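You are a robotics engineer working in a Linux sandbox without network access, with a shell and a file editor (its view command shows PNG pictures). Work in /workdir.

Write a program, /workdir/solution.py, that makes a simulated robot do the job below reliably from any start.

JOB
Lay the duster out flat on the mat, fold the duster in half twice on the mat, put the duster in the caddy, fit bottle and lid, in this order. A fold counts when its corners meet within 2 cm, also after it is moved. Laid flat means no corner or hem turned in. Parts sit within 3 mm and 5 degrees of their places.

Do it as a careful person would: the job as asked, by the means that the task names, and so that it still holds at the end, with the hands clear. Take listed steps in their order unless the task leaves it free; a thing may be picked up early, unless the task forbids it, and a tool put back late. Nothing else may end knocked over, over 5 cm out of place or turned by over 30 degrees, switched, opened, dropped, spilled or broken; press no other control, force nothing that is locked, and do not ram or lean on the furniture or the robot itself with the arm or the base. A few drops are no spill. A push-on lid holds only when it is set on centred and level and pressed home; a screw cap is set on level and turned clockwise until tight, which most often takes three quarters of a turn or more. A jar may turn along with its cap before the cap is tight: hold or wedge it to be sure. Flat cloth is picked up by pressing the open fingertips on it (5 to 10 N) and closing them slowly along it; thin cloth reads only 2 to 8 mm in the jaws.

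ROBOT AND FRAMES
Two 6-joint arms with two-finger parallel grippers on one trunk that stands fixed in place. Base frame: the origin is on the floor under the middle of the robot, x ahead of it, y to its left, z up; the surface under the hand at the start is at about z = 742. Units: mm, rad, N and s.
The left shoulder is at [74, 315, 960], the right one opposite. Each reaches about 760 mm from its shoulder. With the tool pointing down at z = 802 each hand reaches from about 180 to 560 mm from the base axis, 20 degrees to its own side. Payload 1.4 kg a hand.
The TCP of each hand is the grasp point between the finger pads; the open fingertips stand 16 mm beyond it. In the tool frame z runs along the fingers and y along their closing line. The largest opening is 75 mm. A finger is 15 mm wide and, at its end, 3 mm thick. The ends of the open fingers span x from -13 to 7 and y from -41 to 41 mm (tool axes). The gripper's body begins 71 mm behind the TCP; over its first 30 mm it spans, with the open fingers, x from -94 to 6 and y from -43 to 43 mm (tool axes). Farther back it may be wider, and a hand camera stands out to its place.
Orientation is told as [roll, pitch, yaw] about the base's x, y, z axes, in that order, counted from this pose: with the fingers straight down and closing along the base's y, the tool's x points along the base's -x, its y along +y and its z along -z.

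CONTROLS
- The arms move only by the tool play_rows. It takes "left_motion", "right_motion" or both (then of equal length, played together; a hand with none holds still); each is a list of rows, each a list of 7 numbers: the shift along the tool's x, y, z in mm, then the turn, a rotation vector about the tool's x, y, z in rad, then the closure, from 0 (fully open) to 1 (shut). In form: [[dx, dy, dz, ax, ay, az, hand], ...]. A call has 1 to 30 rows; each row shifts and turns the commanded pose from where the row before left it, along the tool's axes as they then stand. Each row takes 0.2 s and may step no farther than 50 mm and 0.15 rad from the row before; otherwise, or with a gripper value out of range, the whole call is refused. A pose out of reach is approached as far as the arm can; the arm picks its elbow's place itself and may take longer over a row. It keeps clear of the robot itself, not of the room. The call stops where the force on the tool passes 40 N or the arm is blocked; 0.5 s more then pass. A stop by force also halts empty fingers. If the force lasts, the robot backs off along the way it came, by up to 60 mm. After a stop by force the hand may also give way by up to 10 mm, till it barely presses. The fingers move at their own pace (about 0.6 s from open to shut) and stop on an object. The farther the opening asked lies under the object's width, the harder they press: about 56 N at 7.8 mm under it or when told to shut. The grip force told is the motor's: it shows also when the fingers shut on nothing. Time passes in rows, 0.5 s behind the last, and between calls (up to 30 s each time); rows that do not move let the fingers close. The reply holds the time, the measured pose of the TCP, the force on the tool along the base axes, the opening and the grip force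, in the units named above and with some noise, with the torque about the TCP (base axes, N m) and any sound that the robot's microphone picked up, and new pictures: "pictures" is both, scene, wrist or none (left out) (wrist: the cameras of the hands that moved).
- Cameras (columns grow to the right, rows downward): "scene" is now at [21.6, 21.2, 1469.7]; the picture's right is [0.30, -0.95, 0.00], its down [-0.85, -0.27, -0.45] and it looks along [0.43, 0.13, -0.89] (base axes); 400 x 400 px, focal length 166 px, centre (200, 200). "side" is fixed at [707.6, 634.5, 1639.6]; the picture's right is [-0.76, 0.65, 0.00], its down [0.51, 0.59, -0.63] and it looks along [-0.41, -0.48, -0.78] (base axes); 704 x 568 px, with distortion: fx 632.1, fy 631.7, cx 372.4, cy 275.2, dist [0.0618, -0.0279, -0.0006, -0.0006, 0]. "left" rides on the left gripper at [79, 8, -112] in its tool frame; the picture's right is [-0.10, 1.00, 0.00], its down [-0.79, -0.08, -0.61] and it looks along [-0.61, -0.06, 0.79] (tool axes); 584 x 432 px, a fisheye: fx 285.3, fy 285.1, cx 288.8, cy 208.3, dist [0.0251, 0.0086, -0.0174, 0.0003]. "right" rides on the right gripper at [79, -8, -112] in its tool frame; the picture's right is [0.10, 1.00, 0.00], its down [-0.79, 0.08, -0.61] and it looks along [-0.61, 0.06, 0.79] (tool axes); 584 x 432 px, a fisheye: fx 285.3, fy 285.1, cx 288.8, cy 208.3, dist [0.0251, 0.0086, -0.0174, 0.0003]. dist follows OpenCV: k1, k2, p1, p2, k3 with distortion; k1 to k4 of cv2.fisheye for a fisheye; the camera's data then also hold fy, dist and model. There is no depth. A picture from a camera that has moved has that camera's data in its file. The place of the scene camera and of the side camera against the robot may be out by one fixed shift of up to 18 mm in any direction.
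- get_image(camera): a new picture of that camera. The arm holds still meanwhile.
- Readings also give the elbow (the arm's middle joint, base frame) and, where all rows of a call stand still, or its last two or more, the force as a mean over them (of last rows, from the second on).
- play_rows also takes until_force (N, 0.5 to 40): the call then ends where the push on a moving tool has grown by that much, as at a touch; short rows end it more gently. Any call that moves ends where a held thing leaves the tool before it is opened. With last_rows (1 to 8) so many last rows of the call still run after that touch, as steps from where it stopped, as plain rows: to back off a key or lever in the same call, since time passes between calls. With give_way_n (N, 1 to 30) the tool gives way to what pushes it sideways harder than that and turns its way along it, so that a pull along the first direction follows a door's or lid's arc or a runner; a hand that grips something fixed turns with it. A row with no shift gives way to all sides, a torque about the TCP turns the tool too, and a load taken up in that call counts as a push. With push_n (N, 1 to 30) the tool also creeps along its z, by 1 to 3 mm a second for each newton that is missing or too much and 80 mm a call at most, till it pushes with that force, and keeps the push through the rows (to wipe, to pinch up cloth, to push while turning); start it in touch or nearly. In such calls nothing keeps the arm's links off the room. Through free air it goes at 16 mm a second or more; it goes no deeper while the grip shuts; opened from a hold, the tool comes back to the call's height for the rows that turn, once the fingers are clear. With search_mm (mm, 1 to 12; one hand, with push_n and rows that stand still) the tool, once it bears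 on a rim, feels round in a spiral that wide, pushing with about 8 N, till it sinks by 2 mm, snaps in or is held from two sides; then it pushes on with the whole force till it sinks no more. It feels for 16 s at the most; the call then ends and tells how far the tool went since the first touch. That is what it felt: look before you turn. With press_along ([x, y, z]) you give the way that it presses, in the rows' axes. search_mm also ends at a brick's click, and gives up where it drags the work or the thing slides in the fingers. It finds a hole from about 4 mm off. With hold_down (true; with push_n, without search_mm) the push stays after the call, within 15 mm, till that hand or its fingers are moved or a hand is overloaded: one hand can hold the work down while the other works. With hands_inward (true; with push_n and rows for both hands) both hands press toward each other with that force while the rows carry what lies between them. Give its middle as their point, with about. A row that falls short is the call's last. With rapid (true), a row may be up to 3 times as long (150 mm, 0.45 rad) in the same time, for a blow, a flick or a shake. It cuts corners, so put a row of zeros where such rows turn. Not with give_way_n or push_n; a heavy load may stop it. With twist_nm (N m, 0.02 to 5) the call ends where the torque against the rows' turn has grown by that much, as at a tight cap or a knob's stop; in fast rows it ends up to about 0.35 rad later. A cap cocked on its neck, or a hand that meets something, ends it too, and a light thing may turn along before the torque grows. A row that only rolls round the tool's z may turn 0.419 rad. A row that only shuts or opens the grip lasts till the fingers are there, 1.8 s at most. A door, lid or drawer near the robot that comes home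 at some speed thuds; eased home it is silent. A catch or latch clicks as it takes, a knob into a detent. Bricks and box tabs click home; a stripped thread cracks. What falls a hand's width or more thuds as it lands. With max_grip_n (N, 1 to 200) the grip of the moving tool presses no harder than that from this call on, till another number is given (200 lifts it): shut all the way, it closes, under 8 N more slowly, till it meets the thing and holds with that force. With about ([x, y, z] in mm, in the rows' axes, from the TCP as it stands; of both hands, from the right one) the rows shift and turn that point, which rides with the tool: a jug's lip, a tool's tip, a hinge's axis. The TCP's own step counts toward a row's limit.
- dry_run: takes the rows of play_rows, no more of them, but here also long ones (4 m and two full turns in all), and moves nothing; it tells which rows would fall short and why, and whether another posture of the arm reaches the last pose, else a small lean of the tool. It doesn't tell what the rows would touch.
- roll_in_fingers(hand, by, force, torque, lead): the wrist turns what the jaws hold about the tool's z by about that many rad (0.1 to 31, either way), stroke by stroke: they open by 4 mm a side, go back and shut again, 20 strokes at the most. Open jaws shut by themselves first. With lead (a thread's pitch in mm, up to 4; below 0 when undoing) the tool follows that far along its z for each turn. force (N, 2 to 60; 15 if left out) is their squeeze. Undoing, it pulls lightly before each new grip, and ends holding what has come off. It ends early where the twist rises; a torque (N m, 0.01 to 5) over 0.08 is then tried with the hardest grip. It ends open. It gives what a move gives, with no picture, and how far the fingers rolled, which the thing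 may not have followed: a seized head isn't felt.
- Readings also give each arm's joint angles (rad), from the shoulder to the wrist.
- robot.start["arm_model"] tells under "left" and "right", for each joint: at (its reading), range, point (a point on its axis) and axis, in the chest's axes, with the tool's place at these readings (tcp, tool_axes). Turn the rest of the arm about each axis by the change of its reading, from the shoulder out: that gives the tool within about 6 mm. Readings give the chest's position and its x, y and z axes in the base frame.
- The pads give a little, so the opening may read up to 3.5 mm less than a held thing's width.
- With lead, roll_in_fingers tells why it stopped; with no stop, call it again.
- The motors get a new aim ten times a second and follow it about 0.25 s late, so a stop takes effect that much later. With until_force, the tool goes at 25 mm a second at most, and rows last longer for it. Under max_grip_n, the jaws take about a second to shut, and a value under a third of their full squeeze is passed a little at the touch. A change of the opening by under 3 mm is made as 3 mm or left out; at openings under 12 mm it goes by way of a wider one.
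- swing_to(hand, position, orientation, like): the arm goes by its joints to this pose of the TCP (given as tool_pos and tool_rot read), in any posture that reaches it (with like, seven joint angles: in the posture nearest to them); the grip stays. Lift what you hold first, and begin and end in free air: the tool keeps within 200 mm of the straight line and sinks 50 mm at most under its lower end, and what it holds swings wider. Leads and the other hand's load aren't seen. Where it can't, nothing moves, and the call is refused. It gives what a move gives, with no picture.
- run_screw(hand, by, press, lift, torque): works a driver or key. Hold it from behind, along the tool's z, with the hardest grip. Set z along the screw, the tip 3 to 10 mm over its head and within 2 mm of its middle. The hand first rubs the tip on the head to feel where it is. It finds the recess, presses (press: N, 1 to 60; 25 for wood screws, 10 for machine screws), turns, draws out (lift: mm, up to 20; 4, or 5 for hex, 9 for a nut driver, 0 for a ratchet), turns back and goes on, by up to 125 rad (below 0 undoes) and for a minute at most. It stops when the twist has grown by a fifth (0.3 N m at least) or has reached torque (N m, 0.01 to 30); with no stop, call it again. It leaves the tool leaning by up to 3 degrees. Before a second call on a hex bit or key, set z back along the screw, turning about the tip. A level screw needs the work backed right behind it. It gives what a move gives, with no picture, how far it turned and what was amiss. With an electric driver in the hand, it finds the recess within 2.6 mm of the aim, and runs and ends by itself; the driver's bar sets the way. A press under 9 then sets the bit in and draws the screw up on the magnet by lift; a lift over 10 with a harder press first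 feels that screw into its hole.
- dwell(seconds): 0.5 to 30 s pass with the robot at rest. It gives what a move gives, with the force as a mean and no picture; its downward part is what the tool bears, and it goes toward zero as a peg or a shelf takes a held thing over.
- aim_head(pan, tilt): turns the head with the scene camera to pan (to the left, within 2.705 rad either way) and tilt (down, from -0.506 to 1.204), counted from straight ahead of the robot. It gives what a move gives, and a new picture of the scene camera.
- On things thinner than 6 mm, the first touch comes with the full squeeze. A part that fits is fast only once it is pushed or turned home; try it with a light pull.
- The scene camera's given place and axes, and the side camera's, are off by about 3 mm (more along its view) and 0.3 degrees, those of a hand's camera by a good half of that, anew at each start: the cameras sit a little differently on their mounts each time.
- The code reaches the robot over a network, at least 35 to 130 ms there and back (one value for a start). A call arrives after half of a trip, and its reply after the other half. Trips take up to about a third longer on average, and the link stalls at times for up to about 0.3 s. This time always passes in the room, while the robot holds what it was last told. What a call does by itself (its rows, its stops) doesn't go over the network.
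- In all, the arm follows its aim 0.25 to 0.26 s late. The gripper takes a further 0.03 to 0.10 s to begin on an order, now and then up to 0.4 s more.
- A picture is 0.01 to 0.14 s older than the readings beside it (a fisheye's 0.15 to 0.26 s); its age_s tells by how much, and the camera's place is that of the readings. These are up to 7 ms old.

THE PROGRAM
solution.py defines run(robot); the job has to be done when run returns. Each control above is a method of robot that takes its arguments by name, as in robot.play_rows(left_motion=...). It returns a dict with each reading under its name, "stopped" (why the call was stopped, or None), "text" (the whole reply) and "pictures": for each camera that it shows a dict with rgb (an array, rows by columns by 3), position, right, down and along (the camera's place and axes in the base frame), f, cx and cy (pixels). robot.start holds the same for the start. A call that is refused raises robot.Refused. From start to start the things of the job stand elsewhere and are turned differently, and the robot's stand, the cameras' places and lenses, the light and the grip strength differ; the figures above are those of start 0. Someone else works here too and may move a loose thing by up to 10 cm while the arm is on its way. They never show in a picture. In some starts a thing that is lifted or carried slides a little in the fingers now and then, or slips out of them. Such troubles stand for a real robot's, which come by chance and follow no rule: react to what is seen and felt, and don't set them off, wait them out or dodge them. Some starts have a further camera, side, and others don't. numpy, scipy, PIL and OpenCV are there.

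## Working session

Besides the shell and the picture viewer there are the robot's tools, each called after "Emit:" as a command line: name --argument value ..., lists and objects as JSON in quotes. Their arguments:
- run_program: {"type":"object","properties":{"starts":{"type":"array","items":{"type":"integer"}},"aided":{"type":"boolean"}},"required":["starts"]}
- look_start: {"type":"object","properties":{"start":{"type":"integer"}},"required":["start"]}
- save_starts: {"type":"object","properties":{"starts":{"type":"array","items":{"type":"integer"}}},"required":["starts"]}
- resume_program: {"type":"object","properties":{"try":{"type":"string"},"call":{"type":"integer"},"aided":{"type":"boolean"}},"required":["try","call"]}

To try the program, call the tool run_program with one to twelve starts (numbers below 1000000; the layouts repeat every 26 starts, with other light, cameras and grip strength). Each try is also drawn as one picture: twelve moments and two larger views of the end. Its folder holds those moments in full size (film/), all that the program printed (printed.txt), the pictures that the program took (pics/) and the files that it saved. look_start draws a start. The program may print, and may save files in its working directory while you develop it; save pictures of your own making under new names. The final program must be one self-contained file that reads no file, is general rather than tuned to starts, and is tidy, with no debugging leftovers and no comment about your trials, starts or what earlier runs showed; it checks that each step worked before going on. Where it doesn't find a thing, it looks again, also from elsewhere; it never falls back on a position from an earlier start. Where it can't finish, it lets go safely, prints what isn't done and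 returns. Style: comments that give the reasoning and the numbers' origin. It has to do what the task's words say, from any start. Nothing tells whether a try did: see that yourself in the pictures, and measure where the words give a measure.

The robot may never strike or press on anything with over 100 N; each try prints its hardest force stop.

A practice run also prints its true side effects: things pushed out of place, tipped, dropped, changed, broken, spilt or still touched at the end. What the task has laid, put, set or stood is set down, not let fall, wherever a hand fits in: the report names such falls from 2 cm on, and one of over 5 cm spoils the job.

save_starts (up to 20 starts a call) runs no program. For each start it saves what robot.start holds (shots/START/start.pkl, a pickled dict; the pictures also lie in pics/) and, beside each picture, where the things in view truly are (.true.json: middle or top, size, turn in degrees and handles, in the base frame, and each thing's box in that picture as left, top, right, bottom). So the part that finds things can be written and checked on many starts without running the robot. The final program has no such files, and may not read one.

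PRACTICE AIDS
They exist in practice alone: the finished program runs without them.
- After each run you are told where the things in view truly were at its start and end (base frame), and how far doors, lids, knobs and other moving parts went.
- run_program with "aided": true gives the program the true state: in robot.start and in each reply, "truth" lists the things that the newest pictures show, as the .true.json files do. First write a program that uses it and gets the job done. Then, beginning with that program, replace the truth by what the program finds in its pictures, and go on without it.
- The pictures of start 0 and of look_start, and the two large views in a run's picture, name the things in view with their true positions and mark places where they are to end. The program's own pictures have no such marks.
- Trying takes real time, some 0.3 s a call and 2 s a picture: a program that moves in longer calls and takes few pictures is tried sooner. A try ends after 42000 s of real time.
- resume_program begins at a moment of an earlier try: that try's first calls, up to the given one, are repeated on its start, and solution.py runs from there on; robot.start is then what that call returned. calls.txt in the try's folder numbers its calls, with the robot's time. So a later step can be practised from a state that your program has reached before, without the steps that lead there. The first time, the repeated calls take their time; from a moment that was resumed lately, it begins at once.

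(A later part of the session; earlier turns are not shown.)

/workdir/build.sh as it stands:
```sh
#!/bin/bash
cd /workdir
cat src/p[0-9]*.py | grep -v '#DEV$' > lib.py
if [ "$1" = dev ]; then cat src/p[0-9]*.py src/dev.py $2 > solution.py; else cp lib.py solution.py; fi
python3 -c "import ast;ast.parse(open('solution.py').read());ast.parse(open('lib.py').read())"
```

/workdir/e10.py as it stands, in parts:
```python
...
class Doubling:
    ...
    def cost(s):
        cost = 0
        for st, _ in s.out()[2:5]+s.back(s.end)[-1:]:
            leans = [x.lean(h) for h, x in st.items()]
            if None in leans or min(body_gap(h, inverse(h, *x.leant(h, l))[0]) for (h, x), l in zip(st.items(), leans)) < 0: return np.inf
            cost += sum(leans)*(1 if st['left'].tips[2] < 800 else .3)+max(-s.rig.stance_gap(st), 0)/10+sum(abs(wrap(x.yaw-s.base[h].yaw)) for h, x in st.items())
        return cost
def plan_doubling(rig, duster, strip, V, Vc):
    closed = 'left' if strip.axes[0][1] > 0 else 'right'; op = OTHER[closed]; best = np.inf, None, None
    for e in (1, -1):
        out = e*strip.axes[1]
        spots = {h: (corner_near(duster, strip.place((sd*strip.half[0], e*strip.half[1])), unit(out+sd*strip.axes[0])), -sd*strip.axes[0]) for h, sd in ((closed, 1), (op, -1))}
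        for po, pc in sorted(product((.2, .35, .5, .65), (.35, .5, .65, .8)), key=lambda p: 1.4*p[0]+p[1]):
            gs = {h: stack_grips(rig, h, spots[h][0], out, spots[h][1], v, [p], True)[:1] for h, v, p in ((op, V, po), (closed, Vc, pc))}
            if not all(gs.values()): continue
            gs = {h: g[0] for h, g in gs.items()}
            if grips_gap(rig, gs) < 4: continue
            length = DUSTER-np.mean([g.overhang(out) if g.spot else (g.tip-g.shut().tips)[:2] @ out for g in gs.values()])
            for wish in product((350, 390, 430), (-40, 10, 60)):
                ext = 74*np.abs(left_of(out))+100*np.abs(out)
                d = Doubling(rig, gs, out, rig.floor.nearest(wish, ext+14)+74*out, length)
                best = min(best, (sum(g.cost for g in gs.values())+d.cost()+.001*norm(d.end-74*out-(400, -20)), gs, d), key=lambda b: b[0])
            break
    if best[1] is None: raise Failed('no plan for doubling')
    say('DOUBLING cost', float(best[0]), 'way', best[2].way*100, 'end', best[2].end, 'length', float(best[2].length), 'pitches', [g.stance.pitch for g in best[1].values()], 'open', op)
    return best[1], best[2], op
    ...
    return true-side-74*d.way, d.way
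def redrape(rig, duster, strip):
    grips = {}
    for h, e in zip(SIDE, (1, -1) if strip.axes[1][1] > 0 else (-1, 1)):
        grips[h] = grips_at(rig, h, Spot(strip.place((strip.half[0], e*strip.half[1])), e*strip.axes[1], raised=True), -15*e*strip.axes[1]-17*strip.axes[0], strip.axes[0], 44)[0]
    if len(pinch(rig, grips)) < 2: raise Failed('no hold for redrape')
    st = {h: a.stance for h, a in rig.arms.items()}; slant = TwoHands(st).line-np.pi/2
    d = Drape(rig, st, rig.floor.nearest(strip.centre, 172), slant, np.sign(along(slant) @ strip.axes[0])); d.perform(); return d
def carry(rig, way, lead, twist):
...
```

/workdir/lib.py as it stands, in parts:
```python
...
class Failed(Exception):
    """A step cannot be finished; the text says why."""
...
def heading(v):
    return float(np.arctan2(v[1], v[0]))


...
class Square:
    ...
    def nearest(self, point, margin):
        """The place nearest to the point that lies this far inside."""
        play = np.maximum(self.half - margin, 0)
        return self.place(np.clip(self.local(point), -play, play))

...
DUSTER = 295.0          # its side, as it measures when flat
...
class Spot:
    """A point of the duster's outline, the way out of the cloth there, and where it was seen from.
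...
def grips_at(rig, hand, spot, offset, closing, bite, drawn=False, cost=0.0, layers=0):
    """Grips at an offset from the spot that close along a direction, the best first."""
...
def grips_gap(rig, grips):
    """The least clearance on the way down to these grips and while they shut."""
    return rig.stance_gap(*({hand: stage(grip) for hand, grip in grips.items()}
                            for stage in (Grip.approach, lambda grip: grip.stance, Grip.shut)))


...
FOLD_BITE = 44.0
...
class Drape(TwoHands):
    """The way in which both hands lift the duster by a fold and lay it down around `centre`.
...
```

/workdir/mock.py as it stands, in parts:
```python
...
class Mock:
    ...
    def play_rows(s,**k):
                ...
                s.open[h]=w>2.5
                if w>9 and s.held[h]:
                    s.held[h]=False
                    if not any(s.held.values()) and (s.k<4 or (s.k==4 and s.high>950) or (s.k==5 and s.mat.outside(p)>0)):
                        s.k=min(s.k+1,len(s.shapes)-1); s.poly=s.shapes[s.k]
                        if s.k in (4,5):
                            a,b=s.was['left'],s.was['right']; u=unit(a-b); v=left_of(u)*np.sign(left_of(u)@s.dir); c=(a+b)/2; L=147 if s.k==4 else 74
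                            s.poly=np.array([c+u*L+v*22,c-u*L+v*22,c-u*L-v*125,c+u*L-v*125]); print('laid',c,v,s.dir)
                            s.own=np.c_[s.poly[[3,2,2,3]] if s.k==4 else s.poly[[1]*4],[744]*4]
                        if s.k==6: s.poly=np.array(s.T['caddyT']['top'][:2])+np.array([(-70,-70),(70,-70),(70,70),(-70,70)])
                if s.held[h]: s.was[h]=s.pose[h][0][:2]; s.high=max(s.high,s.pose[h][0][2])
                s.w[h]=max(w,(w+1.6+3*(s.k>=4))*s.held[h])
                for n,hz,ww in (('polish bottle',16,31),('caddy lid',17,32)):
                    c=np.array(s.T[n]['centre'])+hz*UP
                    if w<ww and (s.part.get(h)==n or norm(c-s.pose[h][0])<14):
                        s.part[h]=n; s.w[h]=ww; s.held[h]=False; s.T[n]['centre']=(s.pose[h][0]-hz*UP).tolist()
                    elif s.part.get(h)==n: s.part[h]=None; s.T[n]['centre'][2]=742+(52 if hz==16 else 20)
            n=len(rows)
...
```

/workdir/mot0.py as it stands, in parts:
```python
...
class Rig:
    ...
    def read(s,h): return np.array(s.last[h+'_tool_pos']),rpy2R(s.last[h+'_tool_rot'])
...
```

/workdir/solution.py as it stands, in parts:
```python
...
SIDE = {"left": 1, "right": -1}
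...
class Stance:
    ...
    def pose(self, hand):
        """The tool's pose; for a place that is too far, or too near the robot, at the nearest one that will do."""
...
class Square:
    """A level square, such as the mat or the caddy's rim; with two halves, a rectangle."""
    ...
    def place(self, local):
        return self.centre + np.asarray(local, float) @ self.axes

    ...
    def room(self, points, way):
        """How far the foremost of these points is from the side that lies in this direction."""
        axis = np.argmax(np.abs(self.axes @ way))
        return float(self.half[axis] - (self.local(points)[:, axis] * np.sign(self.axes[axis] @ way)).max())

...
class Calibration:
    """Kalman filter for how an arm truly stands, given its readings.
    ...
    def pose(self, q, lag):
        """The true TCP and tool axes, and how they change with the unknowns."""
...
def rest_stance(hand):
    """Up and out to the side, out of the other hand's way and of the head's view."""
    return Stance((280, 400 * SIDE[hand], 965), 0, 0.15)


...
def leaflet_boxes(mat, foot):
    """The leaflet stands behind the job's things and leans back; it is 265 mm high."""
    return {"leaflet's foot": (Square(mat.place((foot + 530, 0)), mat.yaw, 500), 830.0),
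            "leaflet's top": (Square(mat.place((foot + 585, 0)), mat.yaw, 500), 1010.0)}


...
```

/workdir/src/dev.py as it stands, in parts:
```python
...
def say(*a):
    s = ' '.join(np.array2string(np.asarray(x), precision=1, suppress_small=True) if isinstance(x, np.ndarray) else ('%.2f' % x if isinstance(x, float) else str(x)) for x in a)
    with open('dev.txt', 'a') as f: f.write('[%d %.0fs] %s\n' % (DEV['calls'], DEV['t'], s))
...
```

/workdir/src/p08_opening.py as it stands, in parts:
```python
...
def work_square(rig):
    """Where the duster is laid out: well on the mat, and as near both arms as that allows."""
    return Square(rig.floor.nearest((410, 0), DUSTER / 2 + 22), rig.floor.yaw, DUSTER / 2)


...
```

```bash
cd /workdir && ./build.sh dev e10.py && cat > fk.py <<'E'
import numpy as np
G={'__name__':'sol'}; exec(compile(open('/workdir/solution.py').read(),'solution.py','exec'),G); globals().update({k:v for k,v in G.items() if k!='__name__'})
G['say']=lambda *a:None
class A: pass
def fake(mat,left=210):
    rig=object.__new__(Rig); rig.mat=Square(mat,0,210); rig.room={'caddy':(Square(np.array(mat)+(-40,-345),0,100),795.)}
    rig.room.update(leaflet_boxes(rig.mat,210)); rig.arms={}
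    rig.floor=Square(rig.mat.place((0,(left-210)/2)),0,(210,(left+210)/2))
    for h in SIDE:
        a=A(); a.goal=rest_stance(h).pose(h); a.calibration=Calibration(h); a.calibration.mean[24:26]=0; rig.arms[h]=a
    return rig
E
cat > t38.py <<'E'
from fk import *
import time
class D: corners=[]
V=dict(kind='E', depth=48, inset=12, step=2.4, keep=0, drawn=1, force=6.)
for m,c in (((380,50),(390,40)),((430,50),(400,40)),((430,150),(400,100)),((530,100),(480,60))):
  rig=fake(m)
  for deg in (-125,-90,-57,57,90,125):
    out=[]
    for Vc in (dict(V,kind='T'),dict(V,inset=14)):
      t=time.time()
      try:
        g,d,op=plan_doubling(rig,D,Square(c,np.radians(deg),(72,147)),V,Vc); out.append('%s way %s end %s p %s cost %.1f+%.1f'%(op[0],d.way.round(1),d.end.round(),[x.stance.pitch for x in g.values()],sum(x.cost for x in g.values()),d.cost()))
      except Failed: out.append('--')
    print(m,c,deg,' | '.join(out),'%.1fs'%(time.time()-t))
E
python3 t38.py
```

```text
(380, 50) (390, 40) -125 l way [-0.8  0.6] end [289.  14.] p [0.65, 0.35] cost 1.8+0.0 | -- 0.5s
(380, 50) (390, 40) -90 l way [-1. -0.] end [316.  60.] p [0.35, 0.65] cost 0.8+0.0 | l way [-1. -0.] end [316.  60.] p [0.35, 0.65] cost 0.8+0.0 1.0s
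(380, 50) (390, 40) -57 -- | -- 0.5s
(380, 50) (390, 40) 57 r way [-0.8  0.5] end [288.  11.] p [0.2, 0.65] cost 1.7+0.0 | r way [-0.8  0.5] end [288.  11.] p [0.2, 0.8] cost 1.8+0.0 0.7s
(380, 50) (390, 40) 90 r way [-1.  0.] end [356. -40.] p [0.2, 0.65] cost 0.7+0.1 | r way [-1.  0.] end [316. -40.] p [0.2, 0.8] cost 0.8+0.0 1.0s
(380, 50) (390, 40) 125 -- | -- 0.5s
(430, 50) (400, 40) -125 l way [-0.8  0.6] end [298.  14.] p [0.5, 0.5] cost 1.3+0.1 | l way [-0.8  0.6] end [298.  14.] p [0.65, 0.35] cost 1.8+0.0 0.8s
(430, 50) (400, 40) -90 l way [-1. -0.] end [316. -40.] p [0.35, 0.5] cost 0.7+0.0 | l way [-1. -0.] end [316.  60.] p [0.35, 0.65] cost 0.8+0.0 1.1s
(430, 50) (400, 40) -57 -- | -- 0.6s
(430, 50) (400, 40) 57 r way [-0.8  0.5] end [296.  11.] p [0.35, 0.65] cost 1.8+0.0 | r way [-0.8  0.5] end [296.  11.] p [0.35, 0.65] cost 1.8+0.0 0.8s
(430, 50) (400, 40) 90 r way [-1.  0.] end [356. -40.] p [0.2, 0.65] cost 0.7+0.1 | r way [-1.  0.] end [316. -40.] p [0.2, 0.8] cost 0.8+0.0 0.9s
(430, 50) (400, 40) 125 -- | -- 0.6s
(430, 150) (400, 100) -125 l way [-0.8  0.6] end [298. 114.] p [0.5, 0.35] cost 1.7+0.1 | -- 0.5s
(430, 150) (400, 100) -90 l way [-1. -0.] end [316.  28.] p [0.5, 0.35] cost 0.7+0.0 | l way [-1. -0.] end [316.  28.] p [0.65, 0.35] cost 0.8+0.0 0.9s
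(430, 150) (400, 100) -57 -- | -- 0.6s
(430, 150) (400, 100) 57 r way [-0.8  0.5] end [296. 111.] p [0.35, 0.5] cost 1.7+0.1 | -- 0.5s
(430, 150) (400, 100) 90 r way [-1.  0.] end [316.  28.] p [0.2, 0.65] cost 0.7+0.0 | r way [-1.  0.] end [276.  28.] p [0.2, 0.8] cost 0.8+0.0 0.8s
(430, 150) (400, 100) 125 -- | -- 0.6s
(530, 100) (480, 60) -125 l way [-0.8  0.6] end [398.  64.] p [0.2, 0.65] cost 0.8+0.2 | l way [-0.8  0.6] end [398.  64.] p [0.2, 0.8] cost 0.9+0.2 0.7s
(530, 100) (480, 60) -90 l way [-1. -0.] end [360. -22.] p [0.5, 0.35] cost 0.7+0.1 | l way [-1. -0.] end [360. -22.] p [0.5, 0.5] cost 0.8+0.1 0.7s
(530, 100) (480, 60) -57 l way [-0.8 -0.5] end [396. -20.] p [0.5, 0.35] cost 0.7+0.2 | l way [-0.8 -0.5] end [396. -20.] p [0.65, 0.35] cost 0.8+0.2 0.9s
(530, 100) (480, 60) 57 r way [-0.8  0.5] end [396.  61.] p [0.2, 0.65] cost 1.2+0.2 | r way [-0.8  0.5] end [396.  61.] p [0.35, 0.65] cost 1.3+0.2 0.7s
(530, 100) (480, 60) 90 r way [-1.  0.] end [360. -22.] p [0.2, 0.65] cost 0.7+0.1 | r way [-1.  0.] end [360. -22.] p [0.2, 0.8] cost 0.8+0.1 0.6s
(530, 100) (480, 60) 125 r way [-0.8 -0.6] end [398. -20.] p [0.2, 0.65] cost 0.7+0.2 | r way [-0.8 -0.6] end [398. -20.] p [0.2, 0.8] cost 0.8+0.2 0.6s
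```

```bash
cd /workdir && grep -n "def work_square" -A12 src/p08_opening.py && cat > t39.py <<'E'
from fk import *
import time
for m in ((380,-50),(380,50),(380,150),(430,50),(480,0),(530,100)):
  rig=fake(m); w=work_square(rig); box=Square(w.centre,w.yaw,(147.,147.)); choices={}
  for hand, side in SIDE.items():
        spot = Spot(box.place((0, side * box.half[1])), side * box.axes[1])
        grips = grips_at(rig, hand, spot, -15 * spot.out, box.axes[0], FOLD_BITE)
        choices[hand] = [next(g for g in grips if np.sign(g.stance.yaw) == way) for way in {np.sign(g.stance.yaw) for g in grips}]
  print(m,w.centre,{h:[(round(g.stance.yaw,1),round(g.cost,1)) for g in c] for h,c in choices.items()})
  for slant in (-1.57,-1.4,-1.25,1.0,1.15,1.3,1.45,1.57):
    extent = DUSTER / 2 * np.abs([np.sin(slant), np.cos(slant)]) + DUSTER / 4 * np.abs([np.cos(slant), np.sin(slant)]); o=[]
    for side in (1,-1):
      best=(np.inf,)
      for wish in product((400,440),(0,60,120)):
        centre = rig.floor.nearest(wish, extent + 12)
        for l,r in product(*choices.values()):
            d=Drape(rig,{'left':l.stance,'right':r.stance},centre,slant,side); best=min(best,(round(l.cost+r.cost+d.cost(),2),centre.round().tolist(),d.run,round(l.stance.yaw,1),round(r.stance.yaw,1)))
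      o.append(best)
    print('   ',slant,o)
E
python3 t39.py | sed 's/np.float64//g'
```

```text
7:def work_square(rig):
8-    """Where the duster is laid out: well on the mat, and as near both arms as that allows."""
9-    return Square(rig.floor.nearest((410, 0), DUSTER / 2 + 22), rig.floor.yaw, DUSTER / 2)
10-
11-
12-def shake(rig, hands):
13-    """Flaps the hanging duster to and fro; folds that only friction keeps fall open."""
14-    beats = [(-35, 70), (35, 0), (-35, 70), (35, 0), (-35, 70), (0, 0)]
15-    rig.follow([poses_of(rig.shifted(hands, at(ahead * rig.floor.axes[0], up))) for ahead, up in np.repeat(beats, 2, axis=0)],
16-               still=4, rapid=True)
17-
18-
19-def draw_out(rig, hand):
(380, -50) [410.   -9.5] {'left': [(1.3, (0.6)), (-1.6, (0.0))], 'right': [(1.6, (0.0)), (-1.4, (0.5))]}
    -1.57 [((9.25), [430.0, 0.0], 230, 1.3, 1.6), ((4.8), [430.0, 0.0], 240, 1.3, 1.6)]
    -1.4 [((6.43), [400.0, 0.0], 160, 1.3, 1.6), ((5.5), [420.0, 0.0], 240, 1.3, -1.4)]
    -1.25 [((3.84), [400.0, 0.0], 160, 1.3, 1.6), ((5.29), [415.0, 0.0], 210, 1.3, -1.4)]
    1.0 [((1.62), [400.0, 0.0], 160, -1.6, -1.4), ((4.93), [414.0, 6.0], 160, 1.3, -1.4)]
    1.15 [((1.69), [400.0, 0.0], 160, -1.6, -1.4), ((5.19), [413.0, 0.0], 180, 1.3, -1.4)]
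    1.3 [((3.18), [400.0, 37.0], 160, -1.6, -1.4), ((5.57), [416.0, 0.0], 190, 1.3, -1.4)]
    1.45 [((6.37), [400.0, 57.0], 160, 1.3, -1.4), ((2.36), [423.0, 0.0], 210, -1.6, -1.4)]
    1.57 [((7.44), [430.0, 74.0], 240, -1.6, -1.4), ((3.85), [430.0, 74.0], 160, -1.6, -1.4)]
(380, 50) [410.    9.5] {'left': [(1.4, (0.5)), (-1.6, (0.0))], 'right': [(1.6, (0.0)), (-1.3, (0.6))]}
    -1.57 [((7.86), [430.0, 60.0], 240, 1.4, 1.6), ((4.67), [430.0, 0.0], 230, 1.4, 1.6)]
    -1.4 [((6.13), [420.0, 0.0], 240, 1.4, 1.6), ((5.44), [420.0, 60.0], 240, 1.4, -1.3)]
    -1.25 [((3.64), [400.0, 0.0], 160, 1.4, 1.6), ((5.28), [415.0, 60.0], 210, 1.4, -1.3)]
    1.0 [((1.55), [400.0, 106.0], 160, -1.6, 1.6), ((4.27), [400.0, 106.0], 160, 1.4, 1.6)]
    1.15 [((1.83), [400.0, 0.0], 160, -1.6, -1.3), ((4.91), [400.0, 120.0], 160, 1.4, 1.6)]
    1.3 [((2.29), [416.0, 120.0], 180, -1.6, -1.3), ((5.33), [416.0, 60.0], 220, 1.4, -1.3)]
    1.45 [((5.0), [423.0, 120.0], 240, -1.6, -1.3), ((2.05), [423.0, 60.0], 240, -1.6, -1.3)]
    1.57 [((7.6), [430.0, 120.0], 240, -1.6, -1.3), ((3.63), [430.0, 60.0], 240, -1.6, -1.3)]
(380, 150) [410.  109.5] {'left': [(1.6, (0.0)), (-1.6, (0.0))], 'right': [(1.6, (0.0)), (-1.1, (1.1))]}
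    -1.57 [((6.6), [430.0, 60.0], 240, 1.6, 1.6), ((4.74), [430.0, 120.0], 240, 1.6, 1.6)]
    -1.4 [((4.91), [420.0, 120.0], 240, 1.6, 1.6), ((5.83), [420.0, 50.0], 160, 1.6, -1.1)]
    -1.25 [((3.81), [400.0, 68.0], 160, 1.6, 1.6), ((4.96), [415.0, 120.0], 210, 1.6, -1.1)]
    1.0 [((1.55), [400.0, 120.0], 160, -1.6, 1.6), ((3.73), [400.0, 120.0], 200, 1.6, 1.6)]
    1.15 [((2.19), [400.0, 120.0], 160, -1.6, 1.6), ((4.27), [400.0, 120.0], 220, 1.6, 1.6)]
    1.3 [((2.82), [416.0, 120.0], 180, -1.6, -1.1), ((4.89), [400.0, 120.0], 240, 1.6, 1.6)]
    1.45 [((5.96), [423.0, 120.0], 230, -1.6, -1.1), ((2.61), [423.0, 43.0], 240, -1.6, -1.1)]
    1.57 [((8.91), [430.0, 120.0], 240, -1.6, -1.1), ((4.41), [430.0, 60.0], 240, -1.6, -1.1)]
(430, 50) [410.    9.5] {'left': [(1.4, (0.5)), (-1.6, (0.0))], 'right': [(1.6, (0.0)), (-1.3, (0.6))]}
    -1.57 [((8.46), [440.0, 60.0], 240, 1.4, 1.6), ((4.78), [440.0, 0.0], 230, 1.4, 1.6)]
    -1.4 [((5.59), [440.0, 60.0], 240, 1.4, 1.6), ((1.99), [440.0, 0.0], 200, 1.4, 1.6)]
    -1.25 [((3.64), [400.0, 0.0], 160, 1.4, 1.6), ((1.41), [440.0, 60.0], 240, 1.4, 1.6)]
    1.0 [((1.51), [440.0, 106.0], 190, -1.6, 1.6), ((1.6), [440.0, 0.0], 220, -1.6, 1.6)]
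    1.15 [((1.64), [440.0, 60.0], 210, -1.6, -1.3), ((1.67), [440.0, 0.0], 240, -1.6, -1.3)]
    1.3 [((2.37), [400.0, 60.0], 160, -1.6, -1.3), ((1.78), [440.0, 0.0], 240, -1.6, -1.3)]
    1.45 [((5.64), [440.0, 120.0], 240, -1.6, -1.3), ((2.23), [440.0, 60.0], 240, -1.6, -1.3)]
    1.57 [((7.8), [440.0, 60.0], 240, -1.6, -1.3), ((3.88), [440.0, 60.0], 240, -1.6, -1.3)]
(480, 0) [ 4.3950000e+02 -4.2862638e-15] {'left': [(1.4, (0.5)), (-1.6, (0.0))], 'right': [(1.6, (0.0)), (-1.4, (0.5))]}
    -1.57 [((8.34), [430.0, 60.0], 220, 1.4, 1.6), ((4.54), [430.0, -0.0], 240, 1.4, 1.6)]
    -1.4 [((6.31), [440.0, -0.0], 240, 1.4, 1.6), ((1.7), [440.0, -0.0], 240, 1.4, 1.6)]
    -1.25 [((4.9), [445.0, -0.0], 210, 1.4, 1.6), ((1.43), [445.0, 60.0], 240, 1.4, 1.6)]
    1.0 [((1.7), [446.0, -0.0], 170, -1.6, -1.4), ((1.58), [446.0, -0.0], 220, -1.6, -1.4)]
    1.15 [((1.8), [447.0, 60.0], 190, -1.6, -1.4), ((1.64), [447.0, -0.0], 230, -1.6, -1.4)]
    1.3 [((2.94), [444.0, 87.0], 220, -1.6, -1.4), ((1.67), [444.0, -0.0], 240, -1.6, -1.4)]
    1.45 [((5.51), [437.0, 107.0], 240, -1.6, -1.4), ((2.25), [437.0, 60.0], 200, -1.6, -1.4)]
    1.57 [((7.37), [430.0, 120.0], 240, -1.6, -1.4), ((3.47), [430.0, 60.0], 220, -1.6, -1.4)]
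(530, 100) [489.5  59.5] {'left': [(1.6, (0.0)), (-1.6, (0.0))], 'right': [(1.6, (0.0)), (-1.3, (0.6))]}
    -1.57 [((7.37), [480.0, -0.0], 240, 1.6, 1.6), ((4.52), [480.0, 60.0], 240, 1.6, 1.6)]
    -1.4 [((4.3), [490.0, 60.0], 240, 1.6, 1.6), ((2.71), [490.0, 120.0], 240, 1.6, 1.6)]
    -1.25 [((2.56), [495.0, 120.0], 210, 1.6, 1.6), ((1.4), [495.0, 120.0], 240, 1.6, 1.6)]
    1.0 [((2.25), [496.0, 120.0], 170, -1.6, 1.6), (inf,)]
    1.15 [((2.38), [497.0, 60.0], 190, -1.6, -1.3), ((2.51), [497.0, 30.0], 240, -1.6, -1.3)]
    1.3 [((4.52), [494.0, 60.0], 200, -1.6, -1.3), ((2.37), [494.0, 13.0], 240, -1.6, -1.3)]
    1.45 [((7.0), [487.0, 60.0], 220, -1.6, -1.3), ((4.06), [487.0, -0.0], 240, -1.6, -1.3)]
    1.57 [((8.57), [480.0, 60.0], 240, -1.6, -1.3), ((6.28), [480.0, -0.0], 240, -1.6, -1.3)]
```

```bash
cd /workdir && python3 - <<'E'
s=open('e10.py').read()
s=s.replace("def redrape(rig","""class NoCorners: corners = []
def fold_options(rig, choices, slants):
    plans = []
    for slant in slants:
        extent = DUSTER / 2 * np.abs([np.sin(slant), np.cos(slant)]) + DUSTER / 4 * np.abs([np.cos(slant), np.sin(slant)])
        for wish in ((410, 10), (410, 70), (445, 10), (445, 70)):
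            centre = rig.floor.nearest(wish, extent + 12)
            for left, right, side in product(choices["left"], choices["right"], (-1, 1)):
                drape = Drape(rig, {"left": left.stance, "right": right.stance}, centre, rig.floor.yaw + slant, side)
                plans.append((left.cost+right.cost+drape.cost()+1.5*abs(abs(slant)-1.57)+.3*(drape.way[1] < 0), {"left": left, "right": right}, drape))
    best = np.inf, None, None; V = dict(kind='E', depth=48, inset=12, step=2.4, keep=0, drawn=1, force=6.)
    for cost, grips, drape in sorted(plans, key=lambda p: p[0])[:12]:
        if cost+.7 > best[0]: break
        try: g, d, _ = plan_doubling(rig, NoCorners, Square(drape.centre, heading(drape.way), (72, 147)), V, dict(V, inset=14), True)
        except Failed: continue
        best = min(best, (cost+sum(x.cost for x in g.values())+d.cost(), grips, drape), key=lambda b: b[0])
    return best[1:] if best[1] else min(plans, key=lambda p: p[0])[1:]
def plan_first_fold(rig, box):
    choices = {}
    for hand, side in SIDE.items():
        spot = Spot(box.place((0, side * box.half[1])), side * box.axes[1])
        grips = grips_at(rig, hand, spot, -15 * spot.out, box.axes[0], FOLD_BITE)
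        choices[hand] = [next(g for g in grips if np.sign(g.stance.yaw) == way) for way in {np.sign(g.stance.yaw) for g in grips}]
    if not all(choices.values()): raise Failed('hems out of reach')
    return fold_options(rig, choices, (1.0, 1.15, 1.3, 1.45, -1.25, -1.4))
def redrape(rig""")
s=s.replace("def plan_doubling(rig, duster, strip, V, Vc):","def plan_doubling(rig, duster, strip, V, Vc, quiet=False):").replace("    say('DOUBLING cost'","    if not quiet: say('DOUBLING cost'")
s=s.replace("""        grips[h] = grips_at(rig, h, Spot(strip.place((strip.half[0], e*strip.half[1])), e*strip.axes[1], raised=True), -15*e*strip.axes[1]-17*strip.axes[0], strip.axes[0], 44)[0]
""","""        grips[h] = grips_at(rig, h, Spot(strip.place((strip.half[0], e*strip.half[1])), e*strip.axes[1], raised=True), -15*e*strip.axes[1]-17*strip.axes[0], strip.axes[0], 44)[0]
    if grips_gap(rig, grips) < -5: raise Failed('no room for redrape')
""")
s=s.replace("rig.floor.nearest(strip.centre, 172)","rig.floor.nearest(strip.centre, 160)")
open('e10.py','w').write(s)
m=open('mock.py').read()
m=m.replace("s.own=np.c_[s.poly[[3,2,2,3]] if s.k==4 else s.poly[[1]*4],[744]*4]","""s.own=np.c_[s.poly[[3,2,2,3]] if s.k==4 else s.poly[[1]*4],[744]*4]
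                            if s.k==5: w=s.mat.nearest((390,0),100); s.poly=w+np.array([(-72,-72),(72,-72),(72,72),(-72,72)]); s.own=np.c_[s.poly[[0]*4],[744]*4]""")
open('mock.py','w').write(m)
E
./build.sh dev e10.py; (timeout 560 python3 mock.py 3 > /tmp/m0.txt 2>&1 &) ; timeout 560 python3 mock.py 5 > /tmp/m1.txt 2>&1; sleep 8; cat /tmp/m0.txt /tmp/m1.txt | cut -c1-200 | tail -20; for n in 3 5; do grep -v "view\|tips\|PINCH\|no stance\|STATE\|lifted" /tmp/mock_start$n/dev.txt | cut -c1-220 | sed -n '/drape/,$p' | head -24; echo; done; grep -c CRASH /tmp/mock_start[35]/dev.txt
```

```text
laid [433.88395818  58.36878658] [0.42954097 0.90304737] [0.61128738 0.7914087 ]
laid [581.78518054 -69.34718485] [-0.9422201   0.33499446] [-0.98748524  0.15771144]
3 ended 760.3999999999999
laid [423.06481865 -11.164796  ] [-0.13001442 -0.9915121 ] [-0.39217917 -0.91988885]
laid [624.70164776  16.57863567] [-0.97366817  0.22796994] [-0.97861776 -0.20568732]
5 ended 762.2000000000013
[103 191s] drape [410.  10.] twist 1.15 way [40.8 91.3] run 160 width 262.46 cost 1.28
[115 209s] FOLD size [145.7 292.8] at [409.4  11.7] yaw 1.13 stray -0.99 1.13 spread 0.49 gaps [294.   0. 294.   0. 294. 294.] top 801.00 open 0.21
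[115 209s] DOUBLING cost 0.88 way [-90.3  42.9] end [283.2  41.8] length 247.00 pitches [0.35, 0.65] open right
[132 234s] PAIR {"kind": "E", "depth": 48, "inset": 12, "step": 2.4, "keep": 0, "drawn": 1, "force": 6.0} E first 25 ids [0, 3] OK w [4.6, 4.6] gap0 0.00 held [[19.0, 18.0, 69.0], [19.0, 18.0, 69.0]]
[138 244s] TAIL true-want [-274.3  -26.7] pair [[0.0, 0.0, 2.0], [0.0, 0.0, 2.0]] seen-true [[-264.0, 127.0], [-264.0, 127.0]]
[143 254s] CRASH Traceback (most recent call last):
  File "/workdir/solution.py", line 2976, in run
    r = double(rig, duster, strip, V, Vc, first=25*(rng.random() < .25))
  File "/workdir/solution.py", line 2903, in double
    release(rig, SIDE, 0)
    ~~~~~~~^^^^^^^^^^^^^^
  File "/workdir/solution.py", line 2805, in release
    rig.rub({h: -a.grip.shift(a.stance)*w[h]/a.grip.bite for h, a in arms.items()}, w, 0, 7); rise(rig, hands)
    ~~~~~~~^^^^^^^^^^^^^^^^^^^^^^^^^^^^^^^^^^^^^^^^^^^^^^^^^^^^^^^^^^^^^^^^^^^^^^^^^^^^^^^^^
  File "/workdir/solution.py", line 840, in rub
    self.play(commands, still)
    ~~~~~~~~~^^^^^^^^^^^^^^^^^
  File "/workdir/solution.py", line 717, in play
    reply = self.take(self.robot.play_rows(**rows, **options))
                      ~~~~~~~~~~~~~~~~~~~~^^^^^^^^^^^^^^^^^^^
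  File "/workdir/solution.py", line 2699, in g
    r = f(**k); DEV['calls'] += 1; DEV['t'] = r.get('t', DEV['t'])
  File "/workdir/mock.py", line 61, in play_rows
    s.w[h]=max(w,(w+1.6+3*(s.k>=4))*s.held[h])

[104 200s] drape [421.6  42.6] twist 1.45 way [-12.1 -99.3] run 240 width 262.42 cost 1.42
[116 220s] FOLD size [145.8 292.9] at [428.6  39.4] yaw -1.70 stray -0.81 0.68 spread 0.50 gaps [294.   0. 294.   0. 294. 294.] top 794.00 open 0.21
[116 220s] FAILED no plan for doubling
[121 229s] FOLD size [145.7 292.7] at [428.6  39.4] yaw -1.70 stray -0.75 0.86 spread 0.50 gaps [294.   0. 294.   0. 294. 294.] top 794.00 open 0.21
[121 229s] DOUBLING cost 0.74 way [-99.2  13. ] end [316.7  49.6] length 240.00 pitches [0.5, 0.35] open left
[138 254s] PAIR {"kind": "E", "depth": 62, "inset": 10, "step": 2.4, "keep": 1, "drawn": 1, "force": 3.0, "press": 0} T first 25 ids [0, 3] OK w [4.6, 4.6] gap0 0.00 held [[21.0, -10.0, 56.0], [21.0, -10.0, 56.0]]
[144 264s] TAIL true-want [-259.2    6. ] pair [[0.0, 0.0, 2.0], [0.0, 0.0, 2.0]] seen-true [[-291.0, 37.0], [-291.0, 36.0]]
[148 272s] CRASH Traceback (most recent call last):
  File "/workdir/solution.py", line 2976, in run
    r = double(rig, duster, strip, V, Vc, first=25*(rng.random() < .25))
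  File "/workdir/solution.py", line 2903, in double
    release(rig, SIDE, 0)
    ~~~~~~~^^^^^^^^^^^^^^
  File "/workdir/solution.py", line 2805, in release
    rig.rub({h: -a.grip.shift(a.stance)*w[h]/a.grip.bite for h, a in arms.items()}, w, 0, 7); rise(rig, hands)
    ~~~~~~~^^^^^^^^^^^^^^^^^^^^^^^^^^^^^^^^^^^^^^^^^^^^^^^^^^^^^^^^^^^^^^^^^^^^^^^^^^^^^^^^^
  File "/workdir/solution.py", line 840, in rub
    self.play(commands, still)
    ~~~~~~~~~^^^^^^^^^^^^^^^^^
  File "/workdir/solution.py", line 717, in play
    reply = self.take(self.robot.play_rows(**rows, **options))
                      ~~~~~~~~~~~~~~~~~~~~^^^^^^^^^^^^^^^^^^^
  File "/workdir/solution.py", line 2699, in g
    r = f(**k); DEV['calls'] += 1; DEV['t'] = r.get('t', DEV['t'])

/tmp/mock_start3/dev.txt:1
/tmp/mock_start5/dev.txt:1
```

```bash
cd /workdir && grep -A18 CRASH /tmp/mock_start3/dev.txt | tail -4 | cut -c1-200; python3 - <<'E'
m=open('mock.py').read()
m=m.replace("s.poly=w+np.array([(-72,-72),(72,-72),(72,72),(-72,72)]); s.own","s.poly=s.mat.nearest((390,0),100)+np.array([(-72,-72),(72,-72),(72,72),(-72,72)]); s.own").replace("if s.k==5: w=s.mat.nearest((390,0),100); ","if s.k==5: ")
open('mock.py','w').write(m)
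E
(timeout 560 python3 mock.py 3 > /tmp/m0.txt 2>&1 &) ; timeout 560 python3 mock.py 5 > /tmp/m1.txt 2>&1; sleep 8; cat /tmp/m0.txt /tmp/m1.txt | cut -c1-200 | tail -20; for n in 3 5; do grep -v "view\|tips\|PINCH\|no stance\|STATE\|lifted" /tmp/mock_start$n/dev.txt | cut -c1-220 | sed -n '/DOUBLED/,$p' | head -14; echo; done; grep -c CRASH /tmp/mock_start[35]/dev.txt
```

```text
  File "/workdir/solution.py", line 2699, in g
    r = f(**k); DEV['calls'] += 1; DEV['t'] = r.get('t', DEV['t'])
  File "/workdir/mock.py", line 61, in play_rows
    s.w[h]=max(w,(w+1.6+3*(s.k>=4))*s.held[h])
laid [433.88395818  58.36878658] [0.42954097 0.90304737] [0.61128738 0.7914087 ]
laid [581.78518054 -69.34718485] [-0.9422201   0.33499446] [-0.98748524  0.15771144]
3 ended 445.6000000000001
laid [423.06481865 -11.164796  ] [-0.13001442 -0.9915121 ] [-0.39217917 -0.91988885]
laid [624.70164776  16.57863567] [-0.97366817  0.22796994] [-0.97861776 -0.20568732]
5 ended 468.20000000000016
[146 258s] DOUBLED [[196.0, 43.0, 2.0], [196.0, 43.0, 2.0], [196.0, 43.0, 2.0], [196.0, 43.0, 2.0]] max 0.00
[152 269s] FOLD size [142.8 142.5] at [387.6  -0.1] yaw 3.14 stray -0.62 0.81 spread 0.24 gaps [0. 0. 0. 0. 0. 0.] top 801.00 open 0.21
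[163 288s] TRIAL 4 {"kind": "E", "depth": 36, "inset": 10, "step": 9.6, "keep": 0, "drawn": 1, "force": 3.0, "press": 0, "twist": -0.0} pitch -0.0 ids [0, 1, 2, 3] OK w 4.60 before [[0, 0, 2], [0, 0, 2], [0, 0, 2], [0, 0
[174 305s] in caddy -31.19
[174 305s] FOLD size [140. 140.] at [ 338. -395.] yaw -3.14 stray -0.67 0.03 spread 0.23 gaps [0. 0. 0. 0. 0. 0.] top 801.00 open 0.21
[174 305s] DONE duster 0.00
[184 320s] picked bottle left [0. 0. 0.] 31 pitch 0.25
[186 323s] in hand [0. 0. 0. 0.] 0.00
[204 351s] picked bottle right [0. 0. 0.] 31 pitch 0.05
[206 356s] in hand [0. 0. 0. 0.] 0.00
[209 360s] over [-0.1 -0.2 17. ]
[210 362s] dipped [ -6.7   1.6 -15.8]
[211 367s] eased [  5.7  -1.1 -22.3] [0. 0. 0.]
[212 369s] pressed [-13.7   3.1 -26. ] [0. 0. 0.] 31

[151 276s] DOUBLED [[248.0, -160.0, 2.0], [248.0, -160.0, 2.0], [248.0, -160.0, 2.0], [248.0, -160.0, 2.0]] max 0.00
[158 287s] FOLD size [142.8 142.7] at [388.8  39.6] yaw 3.14 stray -0.53 0.69 spread 0.24 gaps [0. 0. 0. 0. 0. 0.] top 794.00 open 0.21
[169 305s] TRIAL 4 {"kind": "S", "depth": 18, "inset": 10, "step": 0.0, "keep": 0, "drawn": 1, "force": 7.0, "press": 0, "twist": 0.0} pitch -0.0 ids [0, 1, 2, 3] OK w 4.60 before [[0, 0, 2], [0, 0, 2], [0, 0, 2], [0, 0,
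[180 322s] in caddy -32.27
[180 322s] FOLD size [139.9 139.9] at [ 338.9 -195.2] yaw 3.14 stray -0.76 0.45 spread 0.23 gaps [0. 0. 0. 0. 0. 0.] top 794.00 open 0.21
[180 322s] DONE duster 0.00
[190 337s] picked bottle left [0. 0. 0.] 31 pitch 0.00
[193 346s] in hand [0. 0. 0. 0.] 0.00
[211 376s] picked bottle right [0. 0. 0.] 31 pitch 0.05
[213 379s] in hand [0. 0. 0. 0.] 0.00
[216 383s] over [-0.   0.2 17. ]
[217 386s] dipped [ -6.6  -1.7 -15.9]
[218 391s] eased [  5.6   1.1 -22.3] [0. 0. 0.]
[219 393s] pressed [-13.7  -3.7 -26.1] [0. 0. 0.] 31

/tmp/mock_start3/dev.txt:0
/tmp/mock_start5/dev.txt:0
```

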